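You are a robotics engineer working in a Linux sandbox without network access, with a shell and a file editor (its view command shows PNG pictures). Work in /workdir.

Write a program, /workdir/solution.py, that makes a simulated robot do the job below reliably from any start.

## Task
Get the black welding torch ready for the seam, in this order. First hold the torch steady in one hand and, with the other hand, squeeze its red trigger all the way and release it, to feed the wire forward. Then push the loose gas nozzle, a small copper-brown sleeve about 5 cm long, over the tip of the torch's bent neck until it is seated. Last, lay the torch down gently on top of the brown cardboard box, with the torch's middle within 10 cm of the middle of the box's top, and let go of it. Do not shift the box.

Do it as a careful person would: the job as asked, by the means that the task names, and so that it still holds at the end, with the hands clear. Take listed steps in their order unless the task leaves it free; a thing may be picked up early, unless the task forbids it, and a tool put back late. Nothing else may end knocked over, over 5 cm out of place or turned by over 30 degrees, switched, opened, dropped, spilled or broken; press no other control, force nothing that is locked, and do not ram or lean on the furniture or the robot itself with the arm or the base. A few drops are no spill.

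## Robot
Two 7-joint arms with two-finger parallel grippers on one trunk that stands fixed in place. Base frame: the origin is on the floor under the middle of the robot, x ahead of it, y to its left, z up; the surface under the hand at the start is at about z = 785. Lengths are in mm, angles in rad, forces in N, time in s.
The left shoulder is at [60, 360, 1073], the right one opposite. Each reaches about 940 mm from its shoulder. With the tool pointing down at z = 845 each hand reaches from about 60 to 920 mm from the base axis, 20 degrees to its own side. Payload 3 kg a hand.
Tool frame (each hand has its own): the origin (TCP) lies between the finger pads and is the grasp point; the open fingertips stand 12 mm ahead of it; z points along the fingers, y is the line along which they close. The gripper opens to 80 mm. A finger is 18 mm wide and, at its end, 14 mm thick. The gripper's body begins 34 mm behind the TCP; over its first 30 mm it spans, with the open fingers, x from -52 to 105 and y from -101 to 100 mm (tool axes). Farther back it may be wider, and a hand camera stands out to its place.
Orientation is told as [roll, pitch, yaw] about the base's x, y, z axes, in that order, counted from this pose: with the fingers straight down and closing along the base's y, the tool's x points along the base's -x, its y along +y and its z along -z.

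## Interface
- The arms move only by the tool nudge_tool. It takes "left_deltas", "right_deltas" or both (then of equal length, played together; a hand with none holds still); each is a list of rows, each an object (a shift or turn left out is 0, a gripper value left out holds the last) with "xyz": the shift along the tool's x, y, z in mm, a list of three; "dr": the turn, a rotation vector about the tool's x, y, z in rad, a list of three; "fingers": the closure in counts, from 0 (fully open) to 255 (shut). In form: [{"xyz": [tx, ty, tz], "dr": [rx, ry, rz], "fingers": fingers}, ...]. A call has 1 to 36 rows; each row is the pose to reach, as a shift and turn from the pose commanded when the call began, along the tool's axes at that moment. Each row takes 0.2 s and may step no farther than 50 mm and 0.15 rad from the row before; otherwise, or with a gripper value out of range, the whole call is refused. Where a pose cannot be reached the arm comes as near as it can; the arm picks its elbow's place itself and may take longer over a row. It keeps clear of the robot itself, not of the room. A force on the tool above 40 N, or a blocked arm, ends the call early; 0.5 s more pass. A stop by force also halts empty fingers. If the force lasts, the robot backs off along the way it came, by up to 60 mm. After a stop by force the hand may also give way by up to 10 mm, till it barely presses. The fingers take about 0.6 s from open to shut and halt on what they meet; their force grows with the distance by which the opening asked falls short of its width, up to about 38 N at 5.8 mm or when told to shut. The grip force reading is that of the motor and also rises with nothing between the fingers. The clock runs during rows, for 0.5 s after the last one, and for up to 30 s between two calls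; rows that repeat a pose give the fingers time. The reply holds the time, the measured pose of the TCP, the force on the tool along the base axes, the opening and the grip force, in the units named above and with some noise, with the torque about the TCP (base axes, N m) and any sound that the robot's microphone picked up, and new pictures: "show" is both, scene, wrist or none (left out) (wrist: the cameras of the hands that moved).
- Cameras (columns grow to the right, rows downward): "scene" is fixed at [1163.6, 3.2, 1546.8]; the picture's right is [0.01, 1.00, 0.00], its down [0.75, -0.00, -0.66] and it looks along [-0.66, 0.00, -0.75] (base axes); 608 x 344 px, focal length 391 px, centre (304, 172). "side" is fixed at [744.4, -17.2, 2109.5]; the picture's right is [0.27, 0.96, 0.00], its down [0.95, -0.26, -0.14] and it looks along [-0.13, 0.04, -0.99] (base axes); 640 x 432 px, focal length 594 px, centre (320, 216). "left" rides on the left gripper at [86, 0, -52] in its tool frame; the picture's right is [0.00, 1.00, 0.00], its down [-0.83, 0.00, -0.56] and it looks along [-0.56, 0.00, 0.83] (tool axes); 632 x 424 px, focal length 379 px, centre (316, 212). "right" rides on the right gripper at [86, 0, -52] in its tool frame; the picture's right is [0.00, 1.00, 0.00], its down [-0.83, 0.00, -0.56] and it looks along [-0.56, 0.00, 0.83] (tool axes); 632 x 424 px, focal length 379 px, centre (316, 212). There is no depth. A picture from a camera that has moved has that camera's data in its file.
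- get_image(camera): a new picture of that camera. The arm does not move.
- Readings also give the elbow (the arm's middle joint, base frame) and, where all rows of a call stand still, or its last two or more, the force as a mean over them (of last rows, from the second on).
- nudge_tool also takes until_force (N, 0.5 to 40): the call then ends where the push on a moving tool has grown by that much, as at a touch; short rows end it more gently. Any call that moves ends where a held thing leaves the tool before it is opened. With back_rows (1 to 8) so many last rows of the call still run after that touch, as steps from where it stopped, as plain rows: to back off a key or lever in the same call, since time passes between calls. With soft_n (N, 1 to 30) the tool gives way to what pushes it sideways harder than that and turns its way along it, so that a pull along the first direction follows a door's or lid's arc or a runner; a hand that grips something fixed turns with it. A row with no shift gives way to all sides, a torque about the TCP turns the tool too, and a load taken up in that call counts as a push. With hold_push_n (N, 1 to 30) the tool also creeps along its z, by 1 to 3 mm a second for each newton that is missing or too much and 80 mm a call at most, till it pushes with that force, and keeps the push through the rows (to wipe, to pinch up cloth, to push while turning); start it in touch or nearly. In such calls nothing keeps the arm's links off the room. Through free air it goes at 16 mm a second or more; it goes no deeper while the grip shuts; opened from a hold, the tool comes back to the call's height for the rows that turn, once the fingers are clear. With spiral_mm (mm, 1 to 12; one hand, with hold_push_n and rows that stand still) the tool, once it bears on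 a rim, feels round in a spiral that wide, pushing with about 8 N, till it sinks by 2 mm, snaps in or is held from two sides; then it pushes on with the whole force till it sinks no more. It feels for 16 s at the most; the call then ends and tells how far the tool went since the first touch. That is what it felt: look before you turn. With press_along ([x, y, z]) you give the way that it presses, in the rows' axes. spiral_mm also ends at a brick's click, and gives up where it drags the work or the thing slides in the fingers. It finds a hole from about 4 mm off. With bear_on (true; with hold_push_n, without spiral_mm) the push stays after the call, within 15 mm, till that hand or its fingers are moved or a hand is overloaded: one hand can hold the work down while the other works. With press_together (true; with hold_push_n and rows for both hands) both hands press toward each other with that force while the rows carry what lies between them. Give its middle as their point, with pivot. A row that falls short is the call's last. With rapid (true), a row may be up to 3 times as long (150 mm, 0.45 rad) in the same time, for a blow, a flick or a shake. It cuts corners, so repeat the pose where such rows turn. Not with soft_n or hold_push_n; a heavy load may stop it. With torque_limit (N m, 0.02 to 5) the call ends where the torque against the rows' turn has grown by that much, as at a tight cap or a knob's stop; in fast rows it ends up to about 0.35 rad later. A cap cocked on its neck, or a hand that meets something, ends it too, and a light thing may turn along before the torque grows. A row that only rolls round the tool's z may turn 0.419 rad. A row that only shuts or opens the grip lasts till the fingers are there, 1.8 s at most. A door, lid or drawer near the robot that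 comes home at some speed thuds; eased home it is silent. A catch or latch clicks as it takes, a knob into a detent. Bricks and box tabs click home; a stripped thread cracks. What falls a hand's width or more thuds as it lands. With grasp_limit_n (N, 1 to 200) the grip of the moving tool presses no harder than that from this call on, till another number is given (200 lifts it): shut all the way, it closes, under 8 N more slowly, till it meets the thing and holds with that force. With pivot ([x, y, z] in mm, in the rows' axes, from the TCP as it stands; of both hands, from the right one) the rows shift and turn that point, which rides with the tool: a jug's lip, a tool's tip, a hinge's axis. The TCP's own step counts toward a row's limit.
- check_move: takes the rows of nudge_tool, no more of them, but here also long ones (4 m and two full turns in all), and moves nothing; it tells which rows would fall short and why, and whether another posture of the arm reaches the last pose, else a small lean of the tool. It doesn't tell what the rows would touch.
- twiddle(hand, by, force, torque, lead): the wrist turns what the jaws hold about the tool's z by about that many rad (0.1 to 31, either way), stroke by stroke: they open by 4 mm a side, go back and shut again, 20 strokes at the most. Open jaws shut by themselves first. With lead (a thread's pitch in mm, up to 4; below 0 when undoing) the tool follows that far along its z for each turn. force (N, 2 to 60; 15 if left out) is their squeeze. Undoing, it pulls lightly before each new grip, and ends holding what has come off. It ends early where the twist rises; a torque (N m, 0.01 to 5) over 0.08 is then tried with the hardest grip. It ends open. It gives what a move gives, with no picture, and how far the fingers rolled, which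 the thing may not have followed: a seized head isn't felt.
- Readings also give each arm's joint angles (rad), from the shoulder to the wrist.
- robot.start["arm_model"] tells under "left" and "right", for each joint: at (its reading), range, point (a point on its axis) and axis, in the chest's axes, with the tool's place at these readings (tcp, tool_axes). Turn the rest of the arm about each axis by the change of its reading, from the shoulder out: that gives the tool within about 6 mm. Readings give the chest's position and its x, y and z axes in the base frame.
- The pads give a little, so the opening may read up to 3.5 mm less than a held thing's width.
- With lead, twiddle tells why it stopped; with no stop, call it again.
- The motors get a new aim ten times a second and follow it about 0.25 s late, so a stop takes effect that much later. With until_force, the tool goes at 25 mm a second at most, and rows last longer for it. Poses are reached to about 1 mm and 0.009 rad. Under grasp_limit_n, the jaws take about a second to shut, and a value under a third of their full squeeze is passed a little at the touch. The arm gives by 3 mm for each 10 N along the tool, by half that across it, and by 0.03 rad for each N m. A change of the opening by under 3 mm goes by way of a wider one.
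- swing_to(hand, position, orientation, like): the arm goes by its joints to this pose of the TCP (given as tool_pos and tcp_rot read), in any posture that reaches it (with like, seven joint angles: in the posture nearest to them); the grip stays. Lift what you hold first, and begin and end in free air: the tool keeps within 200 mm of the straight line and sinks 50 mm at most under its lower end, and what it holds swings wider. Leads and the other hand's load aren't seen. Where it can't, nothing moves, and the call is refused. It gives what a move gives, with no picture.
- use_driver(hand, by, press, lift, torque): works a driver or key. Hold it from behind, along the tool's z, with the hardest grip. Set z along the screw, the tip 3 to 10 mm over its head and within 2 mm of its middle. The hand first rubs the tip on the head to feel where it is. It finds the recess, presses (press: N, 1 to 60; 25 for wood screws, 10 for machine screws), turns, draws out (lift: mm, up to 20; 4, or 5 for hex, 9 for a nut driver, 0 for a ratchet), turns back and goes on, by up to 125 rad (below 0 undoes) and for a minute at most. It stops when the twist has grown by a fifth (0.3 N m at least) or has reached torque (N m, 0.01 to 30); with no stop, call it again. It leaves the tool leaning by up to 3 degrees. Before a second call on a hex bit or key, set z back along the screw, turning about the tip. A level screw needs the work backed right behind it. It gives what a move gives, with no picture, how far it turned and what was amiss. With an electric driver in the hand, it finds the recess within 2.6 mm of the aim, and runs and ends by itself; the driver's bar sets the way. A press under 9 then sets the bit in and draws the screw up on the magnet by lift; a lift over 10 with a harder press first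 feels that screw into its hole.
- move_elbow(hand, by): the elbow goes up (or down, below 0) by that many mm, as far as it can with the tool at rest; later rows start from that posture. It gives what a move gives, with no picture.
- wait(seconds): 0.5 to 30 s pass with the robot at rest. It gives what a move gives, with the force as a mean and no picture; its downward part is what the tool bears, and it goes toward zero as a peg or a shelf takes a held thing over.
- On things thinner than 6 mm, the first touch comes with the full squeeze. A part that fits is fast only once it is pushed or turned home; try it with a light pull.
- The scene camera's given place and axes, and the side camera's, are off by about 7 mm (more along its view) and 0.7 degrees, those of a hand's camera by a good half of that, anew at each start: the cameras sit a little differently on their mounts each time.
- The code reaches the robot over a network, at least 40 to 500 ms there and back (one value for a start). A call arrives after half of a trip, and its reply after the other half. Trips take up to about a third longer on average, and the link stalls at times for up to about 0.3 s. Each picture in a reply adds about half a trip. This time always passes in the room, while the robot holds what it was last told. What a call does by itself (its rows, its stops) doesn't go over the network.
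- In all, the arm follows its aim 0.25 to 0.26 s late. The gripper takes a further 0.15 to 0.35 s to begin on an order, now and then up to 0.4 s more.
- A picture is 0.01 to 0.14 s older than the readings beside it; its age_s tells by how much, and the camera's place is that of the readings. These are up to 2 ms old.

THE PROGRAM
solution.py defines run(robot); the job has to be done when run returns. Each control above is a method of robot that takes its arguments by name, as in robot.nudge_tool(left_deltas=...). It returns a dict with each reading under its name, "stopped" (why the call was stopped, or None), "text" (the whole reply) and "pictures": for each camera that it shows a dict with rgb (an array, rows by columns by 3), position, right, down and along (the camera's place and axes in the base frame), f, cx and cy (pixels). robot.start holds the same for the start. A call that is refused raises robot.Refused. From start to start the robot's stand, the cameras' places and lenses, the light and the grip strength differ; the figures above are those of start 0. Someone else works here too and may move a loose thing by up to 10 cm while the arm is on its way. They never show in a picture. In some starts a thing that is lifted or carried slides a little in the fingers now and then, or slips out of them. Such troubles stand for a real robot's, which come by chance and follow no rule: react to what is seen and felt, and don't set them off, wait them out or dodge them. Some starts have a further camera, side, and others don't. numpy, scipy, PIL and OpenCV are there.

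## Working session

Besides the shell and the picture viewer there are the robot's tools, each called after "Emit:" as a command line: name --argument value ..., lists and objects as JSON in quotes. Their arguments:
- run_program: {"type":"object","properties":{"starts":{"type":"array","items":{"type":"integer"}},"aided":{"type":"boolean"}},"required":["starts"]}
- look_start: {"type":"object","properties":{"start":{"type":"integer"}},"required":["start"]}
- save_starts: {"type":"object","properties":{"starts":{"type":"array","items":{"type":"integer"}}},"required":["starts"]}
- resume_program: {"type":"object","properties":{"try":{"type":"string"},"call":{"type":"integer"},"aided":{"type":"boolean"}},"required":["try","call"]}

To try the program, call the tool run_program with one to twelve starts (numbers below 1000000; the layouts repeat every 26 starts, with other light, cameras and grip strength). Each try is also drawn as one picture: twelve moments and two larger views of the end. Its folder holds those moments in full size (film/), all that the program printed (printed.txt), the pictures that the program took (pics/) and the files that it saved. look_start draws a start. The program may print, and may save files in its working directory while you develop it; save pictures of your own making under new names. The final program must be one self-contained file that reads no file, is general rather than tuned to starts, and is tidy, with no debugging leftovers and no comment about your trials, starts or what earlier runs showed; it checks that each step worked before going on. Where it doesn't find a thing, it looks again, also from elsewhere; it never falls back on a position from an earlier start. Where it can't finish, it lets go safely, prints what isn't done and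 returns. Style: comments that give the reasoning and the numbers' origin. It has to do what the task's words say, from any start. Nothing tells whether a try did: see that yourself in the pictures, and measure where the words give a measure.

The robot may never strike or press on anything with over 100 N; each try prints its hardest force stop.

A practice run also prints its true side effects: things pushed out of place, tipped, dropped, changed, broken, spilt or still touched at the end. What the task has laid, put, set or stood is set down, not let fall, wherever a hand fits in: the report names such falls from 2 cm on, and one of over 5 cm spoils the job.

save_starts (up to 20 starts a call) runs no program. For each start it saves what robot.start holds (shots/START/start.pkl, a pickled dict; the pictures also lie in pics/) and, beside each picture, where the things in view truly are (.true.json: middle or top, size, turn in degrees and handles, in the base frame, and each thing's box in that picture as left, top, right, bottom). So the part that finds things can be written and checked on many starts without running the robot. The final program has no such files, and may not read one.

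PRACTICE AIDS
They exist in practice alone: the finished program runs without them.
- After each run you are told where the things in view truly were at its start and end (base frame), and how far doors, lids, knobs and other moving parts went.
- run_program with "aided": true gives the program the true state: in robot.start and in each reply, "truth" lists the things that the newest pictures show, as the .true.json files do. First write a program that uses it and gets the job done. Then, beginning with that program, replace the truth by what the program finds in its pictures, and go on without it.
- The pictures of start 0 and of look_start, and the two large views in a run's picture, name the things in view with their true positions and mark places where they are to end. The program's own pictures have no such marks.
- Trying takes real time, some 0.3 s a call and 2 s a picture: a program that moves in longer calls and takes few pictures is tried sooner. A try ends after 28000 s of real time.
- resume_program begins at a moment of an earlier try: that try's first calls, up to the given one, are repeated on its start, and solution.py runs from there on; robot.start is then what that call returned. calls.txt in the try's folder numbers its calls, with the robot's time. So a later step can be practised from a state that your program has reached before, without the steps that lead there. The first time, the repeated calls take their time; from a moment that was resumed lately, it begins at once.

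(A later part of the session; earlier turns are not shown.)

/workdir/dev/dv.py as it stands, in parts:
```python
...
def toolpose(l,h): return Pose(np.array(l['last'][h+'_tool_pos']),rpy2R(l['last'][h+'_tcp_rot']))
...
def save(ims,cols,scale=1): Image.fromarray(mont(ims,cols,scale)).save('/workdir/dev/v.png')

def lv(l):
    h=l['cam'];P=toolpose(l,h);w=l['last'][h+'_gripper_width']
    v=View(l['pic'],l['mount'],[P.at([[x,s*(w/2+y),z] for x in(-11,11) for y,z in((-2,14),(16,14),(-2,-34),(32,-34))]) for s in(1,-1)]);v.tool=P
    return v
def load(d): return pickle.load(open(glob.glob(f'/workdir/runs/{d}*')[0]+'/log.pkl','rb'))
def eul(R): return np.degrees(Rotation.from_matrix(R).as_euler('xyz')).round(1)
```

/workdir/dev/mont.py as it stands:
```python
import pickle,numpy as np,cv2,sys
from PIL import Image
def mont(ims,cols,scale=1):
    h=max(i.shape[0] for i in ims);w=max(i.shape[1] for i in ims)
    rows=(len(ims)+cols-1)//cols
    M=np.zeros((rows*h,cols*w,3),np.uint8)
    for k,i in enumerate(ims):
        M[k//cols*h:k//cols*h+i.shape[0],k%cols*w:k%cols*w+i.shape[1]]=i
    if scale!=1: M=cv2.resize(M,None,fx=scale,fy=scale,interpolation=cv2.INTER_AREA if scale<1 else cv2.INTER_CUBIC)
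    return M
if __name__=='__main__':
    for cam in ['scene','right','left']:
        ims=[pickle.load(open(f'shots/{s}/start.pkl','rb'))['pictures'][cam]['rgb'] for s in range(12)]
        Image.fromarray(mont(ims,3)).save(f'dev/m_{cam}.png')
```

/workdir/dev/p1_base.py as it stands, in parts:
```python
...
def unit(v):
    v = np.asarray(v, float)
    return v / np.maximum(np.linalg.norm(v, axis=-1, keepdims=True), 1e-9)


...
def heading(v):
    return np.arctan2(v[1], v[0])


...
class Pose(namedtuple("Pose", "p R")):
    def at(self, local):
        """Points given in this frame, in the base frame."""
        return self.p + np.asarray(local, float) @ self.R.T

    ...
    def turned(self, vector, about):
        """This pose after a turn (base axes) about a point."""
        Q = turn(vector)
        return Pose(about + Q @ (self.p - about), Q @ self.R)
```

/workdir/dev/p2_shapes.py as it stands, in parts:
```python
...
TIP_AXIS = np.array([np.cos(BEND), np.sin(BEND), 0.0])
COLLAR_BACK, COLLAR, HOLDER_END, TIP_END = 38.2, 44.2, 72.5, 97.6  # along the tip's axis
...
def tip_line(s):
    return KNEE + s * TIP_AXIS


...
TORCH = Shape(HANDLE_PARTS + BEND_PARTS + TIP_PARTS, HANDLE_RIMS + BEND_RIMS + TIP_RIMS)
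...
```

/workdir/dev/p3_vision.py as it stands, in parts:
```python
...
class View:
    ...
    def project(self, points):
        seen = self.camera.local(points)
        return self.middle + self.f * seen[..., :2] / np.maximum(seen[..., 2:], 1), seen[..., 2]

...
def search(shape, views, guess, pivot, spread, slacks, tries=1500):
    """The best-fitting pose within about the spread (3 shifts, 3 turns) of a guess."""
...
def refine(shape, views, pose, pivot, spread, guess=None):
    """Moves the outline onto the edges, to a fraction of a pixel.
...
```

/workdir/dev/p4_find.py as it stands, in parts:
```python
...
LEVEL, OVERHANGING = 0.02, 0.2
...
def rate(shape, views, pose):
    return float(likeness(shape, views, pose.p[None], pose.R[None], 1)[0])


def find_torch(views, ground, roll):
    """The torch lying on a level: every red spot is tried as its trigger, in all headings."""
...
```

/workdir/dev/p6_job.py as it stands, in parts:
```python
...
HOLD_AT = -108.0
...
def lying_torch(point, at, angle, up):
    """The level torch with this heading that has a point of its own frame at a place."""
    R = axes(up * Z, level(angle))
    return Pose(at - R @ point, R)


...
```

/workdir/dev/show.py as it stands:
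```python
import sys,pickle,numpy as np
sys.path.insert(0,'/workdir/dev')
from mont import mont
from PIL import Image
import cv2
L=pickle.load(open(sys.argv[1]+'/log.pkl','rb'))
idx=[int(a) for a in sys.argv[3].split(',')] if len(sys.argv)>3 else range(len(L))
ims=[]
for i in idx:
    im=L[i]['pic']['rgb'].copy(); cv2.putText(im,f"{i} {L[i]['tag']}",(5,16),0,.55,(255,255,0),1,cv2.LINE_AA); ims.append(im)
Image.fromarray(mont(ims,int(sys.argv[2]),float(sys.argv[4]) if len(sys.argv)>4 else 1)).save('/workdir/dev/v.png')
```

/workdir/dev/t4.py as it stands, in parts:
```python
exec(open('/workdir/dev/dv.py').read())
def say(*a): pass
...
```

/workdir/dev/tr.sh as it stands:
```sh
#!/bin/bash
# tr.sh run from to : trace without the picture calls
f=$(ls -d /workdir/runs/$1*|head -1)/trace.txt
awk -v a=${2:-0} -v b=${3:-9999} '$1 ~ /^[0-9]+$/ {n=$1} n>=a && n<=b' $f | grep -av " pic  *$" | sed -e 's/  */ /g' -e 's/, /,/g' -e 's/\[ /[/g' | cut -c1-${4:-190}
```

View /workdir/runs/025_start307/film.png

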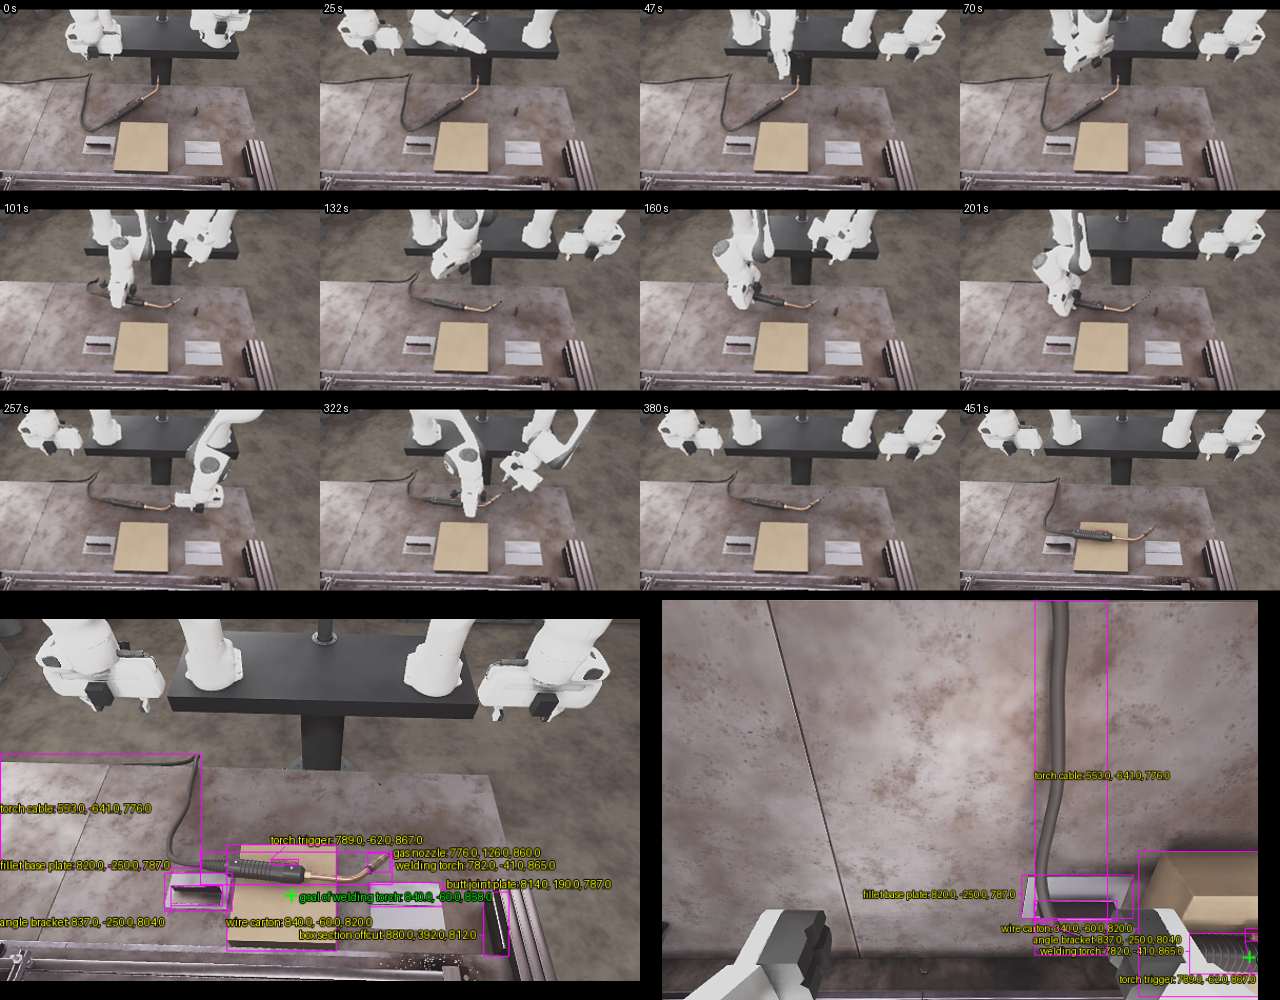

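```bash
cd /workdir; dev/tr.sh 025_start309 108 142 200; python3 - <<'EOF'
import pickle
L=pickle.load(open('/workdir/runs/025_start309/log.pkl','rb'))
print([(i,l['tag']) for i,l in enumerate(L) if 'fit_nozzle' in l['tag'] or 'next_step' in l['tag']])
EOF
```

```text
 # check [0.14 -0.56 -0.17] [-0. 0.5 -0.1] 0.62 room 6.7 [0.384,0.421,0.239,2.011,-0.496,0.62,-0.445]
109 269.4 r take<take_torch n8 [598.5 -12.7 828.6] [-14 2 82] F [0.5,0.4,0.3] T [0.01,0.01,0.0] w 30.0 0.0 
110 270.6 r take<take_torch n2 [599.8 -14.3 827.5] [-14 2 82] F [-0.2,0.7,0.2] T [0.01,0.01,-0.01] w 30.0 0.1 
111 272.7 r take<take_torch n7 [603.7 -14. 806.4] [-14 2 82] F [-0.5,0.6,-0.1] T [-0.03,0.04,0.01] w 30.0 0.0 
112 274.2 r grip<take n2 [603.6 -14. 806.3] [-14 2 82] F [-0.9,-0.5,-0.4] T [0.0,0.02,0.08] w 13.4 19.7 
113 276.1 r measure_tip<slide_on n6 [603.6 -16. 829.3] [-14 -4 82] F [-1.0,-0.6,-3.0] T [0.0,0.05,0.04] w 13.4 20.3 
114 277.2 l measure_tip<slide_on n2 [533.2 182.8 839.7] [0 58 132] F [0.3,0.2,0.1] T [0.04,0.04,-0.02] w 17.7 20.7 
116 280.3 l measure_tip<slide_on n6 [495.9 149.4 832.7] [0 58 132] F [-0.4,-1.5,-0.9] T [0.0,0.0,-0.03] w 17.7 19.9 
 # held nozzle [0.15 -0.15 2.78] [0.1 0.1 0. ] 0.76 17.7
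 # tip [5.17 -0.27 -3.67] [-1.9 0.5 -0.8] 0.69 [515.28 135.18 826.87]
118 284.5 l slide_on<fit_nozzle n9 [520.8 128.7 827.8] [0 59 132] F [0.3,0.1,-0.2] T [0.02,0.0,0.0] w 17.7 19.9 
119 285.6 l slide_on<fit_nozzle n2 [519.9 128.7 826.9] [-1 59 131] F [0.3,-0.5,0.4] T [0.01,0.0,-0.04] w 17.7 19.5 
120 286.7 l slide_on<fit_nozzle n2 [520.3 129.7 826.9] [0 59 131] F [0.8,-0.4,-0.7] T [-0.01,-0.01,-0.01] w 17.7 19.5 
121 291.2 l slide_on<fit_nozzle n19 [545.9 99.7 825.8] [0 59 132] F [-3.0,4.5,-0.9] T [0.05,0.01,-0.03] w 17.7 19.4 
 # entered 66.31 None
122 296.1 l push<slide_on n21 [574.5 70.2 824.8] [0 59 131] F [-12.4,13.2,0.0] T [-0.01,-0.02,-0.05] w 18.0 19.6 
123 297.6 l force<push n4 [574.5 70.2 824.8] [0 59 131] F [-11.6,12.8,0.3] T [-0.01,-0.02,-0.04] w 18.0 20.3 
 # push 18.02 25.26 
124 299.7 l push<slide_on n7 [567.5 76.6 825.5] [-1 59 131] F [-2.4,2.0,-1.1] T [0.08,0.07,0.07] w 18.0 19.2 
125 301.0 l grip<slide_on n2 [567.3 75.9 826.8] [0 60 131] F [-1.4,0.9,0.0] T [-0.02,-0.03,0.03] w 39.9 0.1 
126 303.7 l fit_nozzle n10 [514.2 135.2 824.1] [-1 59 131] F [0.1,-0.7,0.6] T [-0.01,-0.02,0.0] w 39.9 0.1 
128 307.0 l fit_nozzle n7 [514.8 137.6 865. ] [0 60 131] F [0.0,0.5,-0.1] T [-0.01,-0.02,0.0] w 39.9 0.2 
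 # on tip 54.56 54.47 score 6.52 0.74
130 310.6 l fit_nozzle n8 [530.1 118.5 823.6] [0 60 131] F [0.8,0.9,0.6] T [0.02,0.01,-0.03] w 4.5 0.0 
131 316.0 l push<fit_nozzle n21 [558. 82.5 822. ] [0 59 131] F [0.6,-0.6,-0.4] T [-0.02,0.0,-0.01] w 4.5 0.0 stopped in row 21 (right hand): the held thing left the tool; the commanded pose is now the
132 317.5 l force<push n4 [557.9 82.6 822. ] [0 59 131] F [0.7,0.1,0.0] T [0.01,0.01,0.0] w 4.5 0.2 
 # push -0.11 16.03 snap
133 318.6 l push<fit_nozzle n2 [557.9 82.6 822. ] [0 59 131] F [0.4,-0.5,-0.1] T [-0.04,0.0,0.0] w 4.5 0.1 
134 320.9 l fit_nozzle n8 [525.1 125.2 826.6] [0 59 131] F [-0.3,-0.2,-0.2] T [0.02,0.0,0.02] w 40.3 0.1 
136 324.2 l fit_nozzle n7 [525. 125.3 868.2] [0 60 131] F [-0.8,-0.3,0.3] T [-0.02,0.0,-0.02] w 40.3 0.1 
 # on tip 48.59 49.35 score 1.36 0.25
138 327.5 l fit_nozzle n6 [525.5 125.5 978.9] [0 60 131] F [-0.3,-0.8,0.2] T [0.02,-0.01,0.01] w 40.3 0.1 
139 332.8 l park<fit_nozzle n23 [540.6 399.1 1047.7] [0 0 0] F [-1.0,0.9,0.3] T [-0.03,0.01,0.01] w 79.9 0.1 
 # swung left [-0.197,-0.173,0.11,2.323,0.026,0.99,-0.103] [540.3 399.7 1050.1]
140 335.9 r touch_down<fit_nozzle n4 [603.8 -15.6 818.7] [-14 2 82] F [-0.1,0.4,0.3] T [0.01,-0.02,-0.04] w 0.0 15.3 
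141 337.7 r touch_down<fit_nozzle n13 [604.1 -14.7 814.7] [-14 2 82] F [-0.2,0.0,1.5] T [0.03,0.01,-0.02] w 0.0 16.1 stopped in row 5 (right hand): the force on the tool changed by as much as was aske
 # touch [0.5 -0.7 8.4]
142 339.1 r grip<release n2 [603.8 -14.8 814.2] [-14 2 82] F [0.0,-0.3,0.0] T [0.02,-0.01,-0.01] w 15.9 0.1 
[(31, '108 take_torch<fit_nozzle'), (34, '127 fit_nozzle'), (35, '129 fit_nozzle'), (36, '135 fit_nozzle'), (37, '137 fit_nozzle'), (42, '155 two_views<next_step'), (43, '157 two_views<next_step')]
```

```bash
cd /workdir; python3 dev/show.py runs/025_start309 2 34,36,35,37 0.9; for d in runs/02[2-5]*; do echo -n "$(basename $d) "; grep -a "grip<take" $d/trace.txt | sed -e 's/.* w //' | awk '{printf "%s/%s ",$1,$2}'; echo; done
```

```text
022_start0 35.3/38.7 36.3/38.0 17.7/37.6 17.2/38.4 17.3/38.3 17.0/39.0 13.0/37.7 34.5/38.7 34.3/37.6 34.4/38.3 34.7/38.6 
022_start202 35.6/24.9 36.4/24.9 17.5/24.5 13.4/25.2 17.6/24.9 13.5/24.7 35.5/24.9 34.7/25.1 34.7/25.0 35.2/24.9 
022_start203 35.3/28.3 36.4/28.4 17.5/27.8 13.0/27.8 17.2/27.8 17.4/28.5 
023_start0 35.5/38.1 36.5/37.9 17.5/38.1 13.3/38.1 34.3/38.5 
023_start202 35.7/25.0 36.4/24.8 17.8/24.9 13.2/25.2 35.2/24.7 
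024_start301 35.6/37.1 36.6/36.6 35.4/37.1 17.6/37.4 13.2/37.2 34.4/37.0 
024_start302 35.6/23.7 36.4/24.2 17.8/24.3 13.5/24.3 35.8/23.8 34.7/23.8 
024_start303 35.3/42.0 36.7/42.3 17.6/41.7 12.8/42.4 34.4/42.6 34.5/42.5 34.6/42.0 
024_start304 35.6/23.0 36.7/22.7 17.6/23.2 13.1/23.2 34.5/22.4 
024_start305 35.3/35.5 36.1/35.1 17.4/35.4 13.1/35.4 34.4/34.9 
024_start306 35.4/35.0 36.2/35.3 17.5/34.5 13.2/34.8 34.5/35.0 
025_start307 35.3/24.4 36.9/24.0 17.6/23.9 12.9/24.1 35.7/24.2 
025_start308 35.6/37.2 36.4/37.1 17.5/37.3 13.3/37.2 34.8/37.0 
025_start309 35.6/20.4 36.6/20.1 17.7/20.3 13.4/19.7 34.9/20.1 
025_start310 35.3/27.7 36.6/27.2 17.5/26.9 13.4/26.5 34.7/26.6 
025_start311 35.3/34.8 36.8/34.9 17.3/35.0 12.7/35.0 35.4/35.0 
025_start329 35.7/37.8 36.7/38.3 17.4/38.5 13.3/38.1 35.5/38.2 
```

View /workdir/dev/v.png

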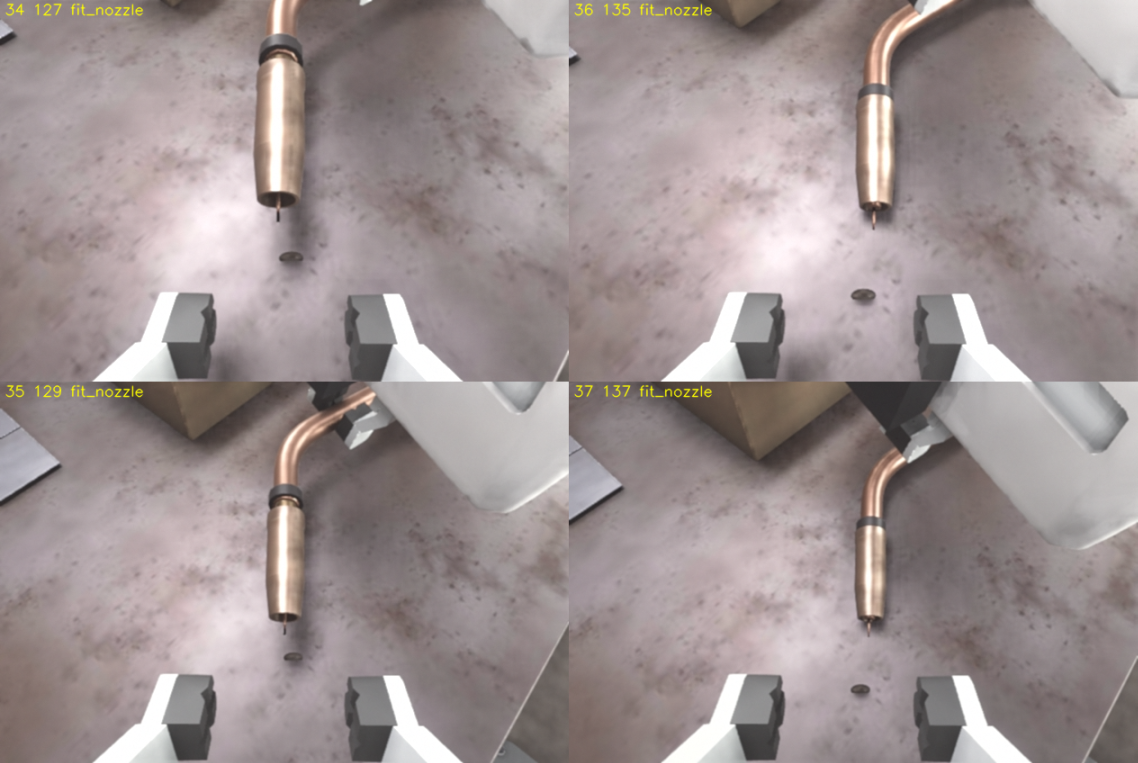

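```bash
cd /workdir; cat > dev/t5.py <<'EOF'
exec(open('/workdir/dev/dv.py').read())
ims=[]
for r in sys.argv[1:]:
    L=load(r)
    im=[l['pic']['rgb'] for l in L if 'measure_tip' in l['tag']][0][:,250:550].copy()
    cv2.putText(im,r,(5,16),0,.5,(255,255,0),1,cv2.LINE_AA); ims.append(im)
save(ims,6,0.7)
EOF
python3 dev/t5.py 025_start307 025_start308 025_start309 025_start310 025_start311 025_start329; for s in 307 308 309 310 311 329; do grep -a -B3 "squeeze" runs/025_start$s/trace.txt | cut -c1-170 | head -3; done
```

```text
 66 175.1 l feed_wire              n2  [ 615.3 -125.2  845.9] [  1 -27 -97] F [-0.4, 0.8, 0.5] T [0.0, 0.0, -0.01] w 80.2 0.0    
 67 177.1 l feed_wire              n1  [ 616.5 -125.   846. ] [  1 -27 -98] F [3.0, -0.4, 1.1] T [0.0, -0.04, -0.01] w 43.2 24.4    ['heard: click']
 68 178.7 l grip<feed_wire         n2  [ 616.2 -125.1  846.1] [  1 -27 -98] F [-0.2, -0.1, 0.4] T [0.0, 0.01, 0.0] w 80.2 0.1    
 65 182.9 l feed_wire              n2  [ 574.4 -174.1  851.8] [  1 -25 -97] F [-0.6, 0.7, -0.9] T [-0.01, 0.03, 0.04] w 79.9 0.0    
 66 185.4 l feed_wire              n1  [ 575.6 -174.1  851.9] [  1 -25 -97] F [2.7, -2.9, -0.4] T [-0.03, 0.03, 0.07] w 43.1 36.6    ['heard: click']
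 67 187.3 l grip<feed_wire         n2  [ 574.2 -173.9  852. ] [  1 -25 -97] F [0.6, -0.3, -0.2] T [0.03, 0.03, -0.01] w 80.1 0.1    
 66 170.8 l feed_wire              n2  [ 584.1 -126.1  841.9] [  6 -27 -99] F [-0.7, 0.4, -0.1] T [0.0, 0.0, 0.02] w 80.0 0.0    
 67 172.8 l feed_wire              n1  [ 584.7 -126.3  842.1] [  6 -27 -99] F [2.5, -0.9, -0.6] T [-0.01, -0.05, 0.16] w 43.0 19.3    ['heard: click']
 68 174.3 l grip<feed_wire         n2  [ 584.3 -125.5  841.6] [  6 -27 -99] F [-0.1, 0.5, -0.2] T [0.02, 0.02, 0.02] w 80.1 0.2    
 64 164.7 l feed_wire              n15 [586.3 -73.7 846.3] [  2 -25 -99] F [0.1, 0.7, 0.1] T [-0.01, 0.02, -0.02] w 80.0 0.1    
 65 166.5 l feed_wire              n1  [587.  -73.3 845.9] [  2 -25 -99] F [3.1, -1.2, -0.5] T [0.06, 0.02, 0.07] w 43.3 27.0    ['heard: click']
 66 168.1 l grip<feed_wire         n2  [586.7 -73.  845.9] [  2 -25 -99] F [0.1, 0.5, 0.0] T [0.02, 0.01, 0.02] w 80.2 0.0    
 67 159.8 l feed_wire              n2  [ 612.7 -121.9  850.3] [  2 -25 -98] F [-0.5, 0.3, 0.5] T [-0.01, 0.01, 0.01] w 80.3 0.0    
 68 161.7 l feed_wire              n1  [ 613.6 -122.1  849.9] [  2 -25 -98] F [0.8, -2.0, -0.4] T [-0.08, 0.01, 0.0] w 43.3 34.7    ['heard: click']
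 69 163.2 l grip<feed_wire         n2  [ 613.1 -121.5  851.1] [  2 -25 -98] F [-0.7, -0.2, 0.6] T [0.01, -0.02, -0.01] w 80.2 0.1    
 66 184.4 l feed_wire              n2  [ 615.6 -125.4  847.4] [  1 -28 -98] F [0.4, -0.2, -0.4] T [0.02, 0.01, -0.02] w 80.0 0.1    
 67 186.4 l feed_wire              n1  [ 617.1 -124.6  847.3] [  1 -28 -98] F [3.9, -0.5, -0.4] T [-0.02, 0.01, 0.12] w 42.7 38.3    ['heard: click']
 68 188.2 l grip<feed_wire         n2  [ 615.8 -125.1  847.1] [  1 -28 -98] F [-0.3, 0.3, 0.5] T [-0.02, 0.04, 0.04] w 79.9 0.0    
```

View /workdir/dev/v.png

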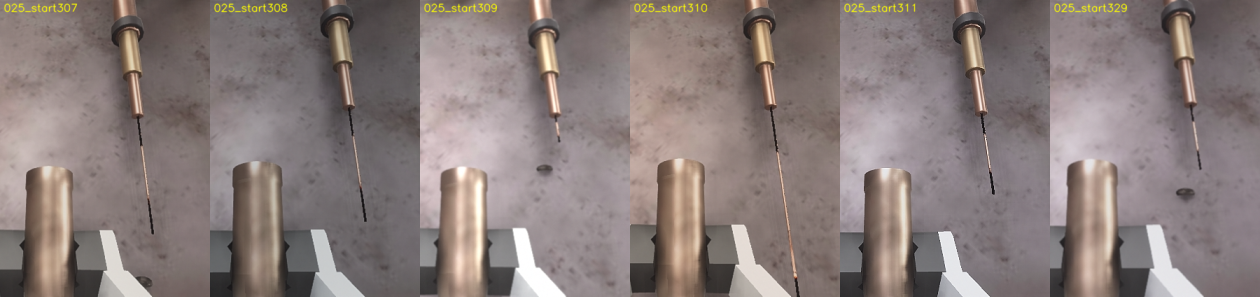

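```bash
cd /workdir; cat > dev/t7.py <<'EOF'
exec(open('/workdir/dev/dv.py').read())
def say(*a): pass
ims=[]
def strip(v,torch):
    # rectified strip along the tip's axis, s from 60 to 220
    s=np.arange(60,220,0.5); c=torch.at(tip_line(s[:,None]))
    side=unit(np.cross(torch.R@TIP_AXIS,c[0]-v.camera.p))
    pts=c[None]+np.arange(-16,16,0.5)[:,None,None]*side
    px,_=v.project(pts)
    return cv2.remap(v.picture['rgb'],px.astype(np.float32),None,cv2.INTER_CUBIC)
for r in sys.argv[1:]:
    L=load(r)
    ii=[i for i,l in enumerate(L) if l['tag'].endswith('measure_held_torch<feed_wire')]
    jj=[i for i,l in enumerate(L) if 'measure_held_torch<carry' in l['tag'] and i>ii[-1]][:2]
    kk=[i for i,l in enumerate(L) if 'two_views<seek' in l['tag'] and l['cam']=='right' and i>jj[-1]][2:4]
    nn=[i for i,l in enumerate(L) if 'two_views<next' in l['tag']][:2]
    for pair,z in ((ii[-2:],785+55),(jj,785+55),(kk,785),(nn,785)):
        vs=[lv(L[i]) for i in pair]
        if pair is not nn:
            t,s=find_torch(vs,z,0.05)
            if z>785:
                t=search(TORCH,vs,t,np.zeros(3),[5,5,10,.06,.15,.03],(8,4,2)); t,_=refine(TORCH,vs,t,np.zeros(3),[5,5,10,.06,.15,.03])
        else:
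            t,s=find_torch([lv(L[pair[0]-2]),lv(L[pair[0]-1])],785,LEVEL)
        im=np.vstack([strip(v,t) for v in vs]); cv2.putText(im,r[-3:],(3,12),0,.45,(255,255,0),1,cv2.LINE_AA); ims.append(im)
save(ims,4,1)
EOF
python3 dev/t7.py 025_start307 025_start308 025_start309 025_start310 025_start311 025_start329
```

```text
(no output)
```

View /workdir/dev/v.png

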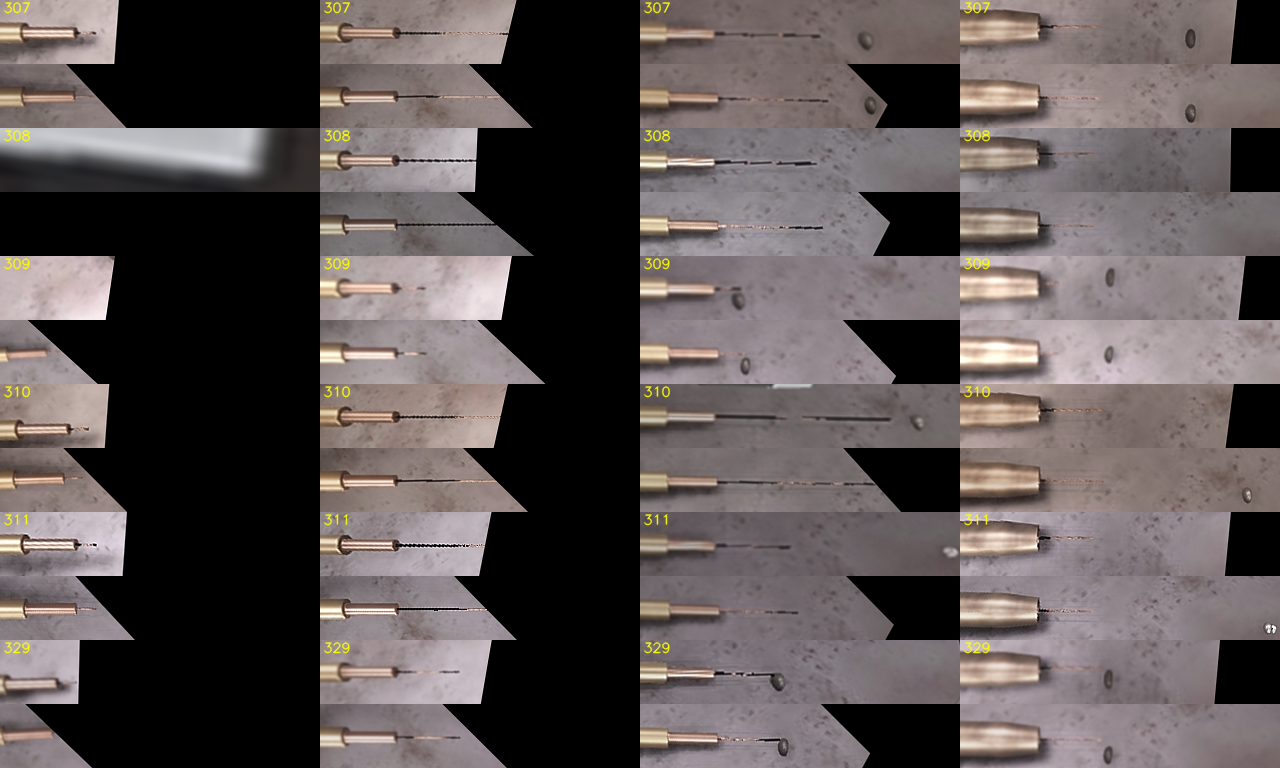

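```bash
cd /workdir; cat > dev/t8.py <<'EOF'
exec(open('/workdir/dev/dv.py').read())
def say(*a): pass
for r in sys.argv[1:]:
    L=load(r)
    ii=[i for i,l in enumerate(L) if l['tag'].endswith('measure_held_torch<feed_wire')][-2:]
    vs=[lv(L[i]) for i in ii]
    R=toolpose(L[ii[0]],'right')
    along=unit(-R.R[:,0]*[1,1,0])
    g=lying_torch(HOLD_AT*X,R.p-3*Z,heading(along),1); grip=HOLD_AT*X
    g=g.turned(0.15*g.R[:,1],R.p)
    t=search(TORCH,vs,g,grip,[8,2,4,.06,.15,.03],(8,4,2)); t,_=refine(TORCH,vs,t,grip,[8,2,3,.06,.15,.03])
    tip=t.at(tip_line(TIP_END)); d=t.R@TIP_AXIS
    print(r,eul(t.R),round(rate(TORCH,vs,t),2),'tip over table %.1f'%(tip[2]-785),'slope %.3f'%d[2],'wire meets table after %.0f'%((tip[2]-785.5)/-d[2]), 'Fz',L[ii[0]]['last']['right_force'])
EOF
python3 dev/t8.py 025_start307 025_start308 025_start309 025_start310 025_start311 025_start329 023_start0 024_start306; cat > dev/t9.py <<'EOF'
exec(open('/workdir/dev/dv.py').read())
ims=[]
for r in ('025_start307','025_start310','025_start309'):
    L=load(r)
    ims+=[l['pic']['rgb'][0:424,166:466] for l in L if l['tag'].endswith(' fit_nozzle')][-2:]
save(ims,6,0.7)
EOF
python3 dev/t9.py
```

```text
025_start307 [ 0.4 12.5 82.6] 0.78 tip over table 12.4 slope -0.133 wire meets table after 89 Fz [-0.4, -0.8, -5.8]
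025_start308 [ 0.1  9.8 82.8] 0.8 tip over table 26.5 slope -0.108 wire meets table after 239 Fz [0.1, -0.1, -7.7]
025_start309 [-5.2 12.1 82.1] 0.74 tip over table 1.7 slope -0.203 wire meets table after 6 Fz [1.2, -0.8, -6.5]
025_start310 [ 0.6 12.1 81.3] 0.76 tip over table 16.2 slope -0.127 wire meets table after 123 Fz [0.3, 0.4, -5.9]
025_start311 [-1.4 10.5 82.1] 0.78 tip over table 21.2 slope -0.136 wire meets table after 152 Fz [0.0, -0.4, -5.4]
025_start329 [-0.8 13.3 82.4] 0.75 tip over table 7.8 slope -0.159 wire meets table after 46 Fz [0.5, -0.1, -7.8]
023_start0 [-4.2 10.2 84.3] 0.74 tip over table 15.6 slope -0.169 wire meets table after 89 Fz [-0.4, -0.3, -7.7]
024_start306 [ 6.3 11.6 83.4] 0.77 tip over table 23.2 slope -0.047 wire meets table after 485 Fz [-0.3, -0.8, -5.8]
```

View /workdir/dev/v.png

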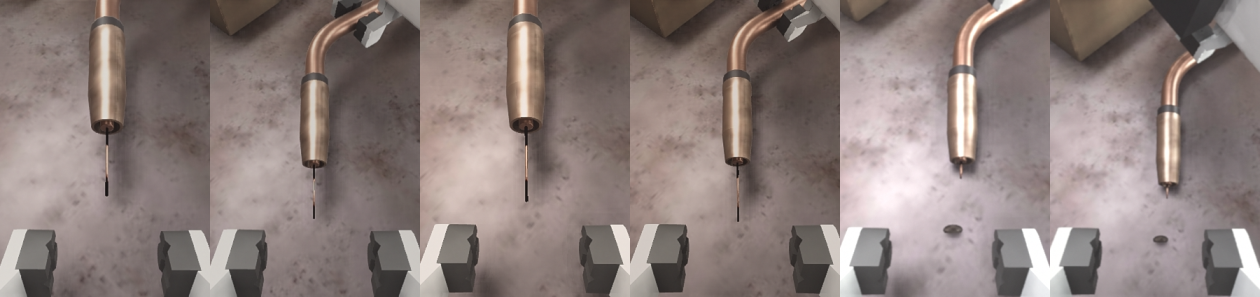

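```bash
cd /workdir; for s in 308 309 310 311; do echo == $s; awk '/STEP feed_wire/{f=1} /STEP fit_nozzle/{f=0} f' runs/025_start$s/trace.txt | grep -aE "# held|r (feed_wire|carry|touch|grip)" | sed -e 's/  */ /g' -e 's/, /,/g' -e 's/\[ /[/g' | cut -c1-135; done; dev/tr.sh 025_start310 104 118 150 | grep -a " l "
```

```text
== 308
 57 161.4 r grip<take n2 [571.1 -255.2 806.7] [0 -13 81] F [-0.5,-0.4,0.9] T [-0.01,-0.02,0.01] w 36.4 37.1 
 58 164.1 r feed_wire n9 [571. -254.8 860.3] [0 -15 82] F [0.4,-1.5,-6.0] T [-0.26,-0.25,0.22] w 36.4 37.1 
 # held [2.23 -0.05 1.51] [-0.2 9.6 0.8] 0.8
 69 190.7 r carry_torch<feed_wire n2 [571.4 -255.1 860.8] [0 -15 82] F [1.5,-1.3,-6.5] T [-0.24,-0.27,0.23] w 36.4 37.2 
 70 192.6 r carry_torch<feed_wire n5 [571. -257.8 859.3] [1 -25 80] F [0.3,-0.4,-4.6] T [-0.31,-0.2,0.27] w 36.4 37.2 
 # held [0.65 -0.08 -0.96] [-1.4 0.9 0.2] 0.78
 76 208.5 r touch_down<set_torch_down n7 [570.7 -257.3 819.3] [3 -18 80] F [0.8,0.9,-3.5] T [0.22,-0.07,0.26] w 36.4 36.8 
 77 211.2 r touch_down<set_torch_down n14 [570.4 -257.3 809.2] [3 -18 80] F [0.3,-0.1,-2.6] T [-0.01,0.0,0.23] w 36.4 37.2 stopped in r
 78 213.0 r grip<release n2 [570.4 -257.2 808.7] [2 -17 80] F [0.7,0.2,0.3] T [-0.02,0.0,0.01] w 52.6 0.1 
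== 309
 57 149.5 r grip<take n2 [579.6 -202.2 808.8] [0 -13 81] F [0.1,-0.5,1.3] T [0.0,0.01,0.07] w 36.6 20.1 
 58 152.0 r feed_wire n9 [580.2 -202.5 860.7] [1 -15 81] F [0.2,-0.1,-5.9] T [-0.17,-0.2,0.24] w 36.7 19.6 
 # held [2.12 1.12 -3.32] [-5.4 12. 1.7] 0.74
 70 177.3 r carry_torch<feed_wire n2 [579.8 -202.5 860.9] [1 -15 81] F [0.6,-0.4,-5.8] T [-0.11,-0.19,0.24] w 36.8 19.9 
 71 179.0 r carry_torch<feed_wire n5 [581.5 -205.1 861. ] [6 -27 76] F [-0.1,0.0,-5.9] T [-0.33,-0.15,0.25] w 36.8 19.7 
 # held [-0.49 -0.61 -0.03] [-0.6 0.3 0.1] 0.73
 77 193.5 r touch_down<set_torch_down n6 [579.1 -204.2 823.3] [8 -18 77] F [0.5,-0.6,-2.9] T [0.08,-0.13,0.24] w 36.8 20.1 
 78 195.8 r touch_down<set_torch_down n13 [579.2 -205. 812. ] [7 -17 77] F [-0.5,0.0,-2.5] T [0.07,0.01,0.33] w 36.9 20.1 stopped in ro
 79 197.3 r grip<release n2 [579.2 -203.8 811.9] [7 -17 77] F [0.5,-0.2,-0.5] T [0.02,0.01,0.04] w 52.6 0.2 
== 310
 57 145.3 r grip<take n2 [580.7 -151.8 806.8] [0 -13 80] F [0.2,-0.2,0.3] T [0.02,0.02,0.0] w 36.6 27.2 
 58 147.8 r feed_wire n9 [581. -151.7 860.2] [0 -15 80] F [0.6,-0.5,-6.3] T [-0.27,-0.22,0.24] w 36.6 26.7 
 # held [2.33 -0.1 -2.95] [-1.7 10.5 0.8] 0.76
 68 171.0 r carry_torch<feed_wire n2 [581.4 -151.8 860.7] [0 -15 80] F [0.1,-1.0,-5.7] T [-0.26,-0.27,0.25] w 36.6 27.2 
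 69 172.7 r carry_torch<feed_wire n5 [580.5 -155.3 861.3] [3 -25 78] F [0.3,-0.8,-5.1] T [-0.41,-0.2,0.26] w 36.6 27.0 
 # held [-0.32 0.07 1.11] [-0.7 0.4 -0.1] 0.73
 75 189.4 r touch_down<set_torch_down n7 [579.7 -153.6 819.7] [4 -18 78] F [-0.5,0.0,-2.6] T [0.16,-0.1,0.28] w 36.6 26.3 
 76 191.5 r touch_down<set_torch_down n13 [579.5 -153.6 809. ] [4 -18 78] F [0.5,-0.6,-1.3] T [0.15,-0.07,0.21] w 36.6 27.2 stopped in 
 77 193.0 r grip<release n2 [580.3 -153.9 809.1] [4 -17 78] F [0.6,0.7,1.0] T [0.03,-0.02,-0.01] w 52.4 0.0 
== 311
 59 141.3 r grip<take n2 [609.2 -203.8 807.4] [0 -13 81] F [-0.7,-0.7,0.3] T [0.0,0.0,-0.03] w 36.8 34.9 
 60 143.7 r feed_wire n9 [607.9 -202.5 861.6] [0 -15 81] F [0.2,-1.3,-6.2] T [-0.24,-0.21,0.28] w 36.8 35.0 
 # held [3.23 -0.44 0.31] [-1.7 10.2 1. ] 0.78
 71 165.9 r carry_torch<feed_wire n2 [607.9 -202.5 861.5] [0 -15 81] F [0.3,-0.3,-5.9] T [-0.27,-0.29,0.2] w 36.8 35.0 
 72 167.5 r carry_torch<feed_wire n5 [608.7 -206.3 860. ] [2 -25 79] F [0.2,-0.5,-6.1] T [-0.3,-0.27,0.22] w 36.8 35.1 
 # held [0.15 0.83 0.17] [-0.1 2.4 0.2] 0.77
 78 183.0 r touch_down<set_torch_down n7 [608.8 -207.9 818.3] [3 -18 79] F [-0.1,0.0,-1.1] T [0.24,-0.09,0.3] w 36.8 34.8 
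 79 185.0 r touch_down<set_torch_down n13 [609.7 -208. 809. ] [3 -18 80] F [-0.8,-0.7,-0.6] T [0.24,0.0,0.44] w 36.8 34.6 stopped in ro
 80 186.3 r grip<release n2 [609. -208.5 809.2] [2 -17 79] F [-0.1,-0.6,-0.7] T [0.0,0.06,0.0] w 52.7 0.0 
109 265.4 l measure_tip<slide_on n2 [534.2 235.3 838. ] [1 57 133] F [0.4,-0.8,0.4] T [0.01,-0.02,0.02] w 17.4 27.0 
111 268.4 l measure_tip<slide_on n6 [497.4 202. 833.2] [0 58 132] F [0.0,-0.1,-0.6] T [0.06,0.0,0.0] w 17.4 27.2 
113 272.5 l slide_on<fit_nozzle n9 [520.9 183.2 826. ] [0 59 131] F [-0.2,0.5,-0.4] T [0.03,0.02,-0.01] w 17.4 27.4 
114 273.5 l slide_on<fit_nozzle n2 [522.1 182.9 827.1] [0 59 131] F [0.2,-0.9,-0.4] T [-0.04,-0.02,0.0] w 17.4 27.0 
115 274.5 l slide_on<fit_nozzle n2 [522.2 182.7 825.9] [0 59 131] F [-0.2,0.5,0.0] T [0.0,-0.02,0.0] w 17.4 26.7 
116 279.0 l slide_on<fit_nozzle n19 [547.7 153. 825.7] [0 59 131] F [-0.6,-0.3,-0.7] T [-0.03,-0.01,0.05] w 17.4 27.4 
117 283.8 l push<slide_on n21 [572.7 126. 824. ] [0 59 130] F [-14.6,19.6,0.8] T [-0.06,0.0,-0.05] w 17.5 27.0 ['heard: snap']
118 285.2 l force<push n4 [572.7 126. 824. ] [0 59 130] F [-13.9,19.1,0.4] T [-0.05,-0.04,0.0] w 17.5 27.1 
```

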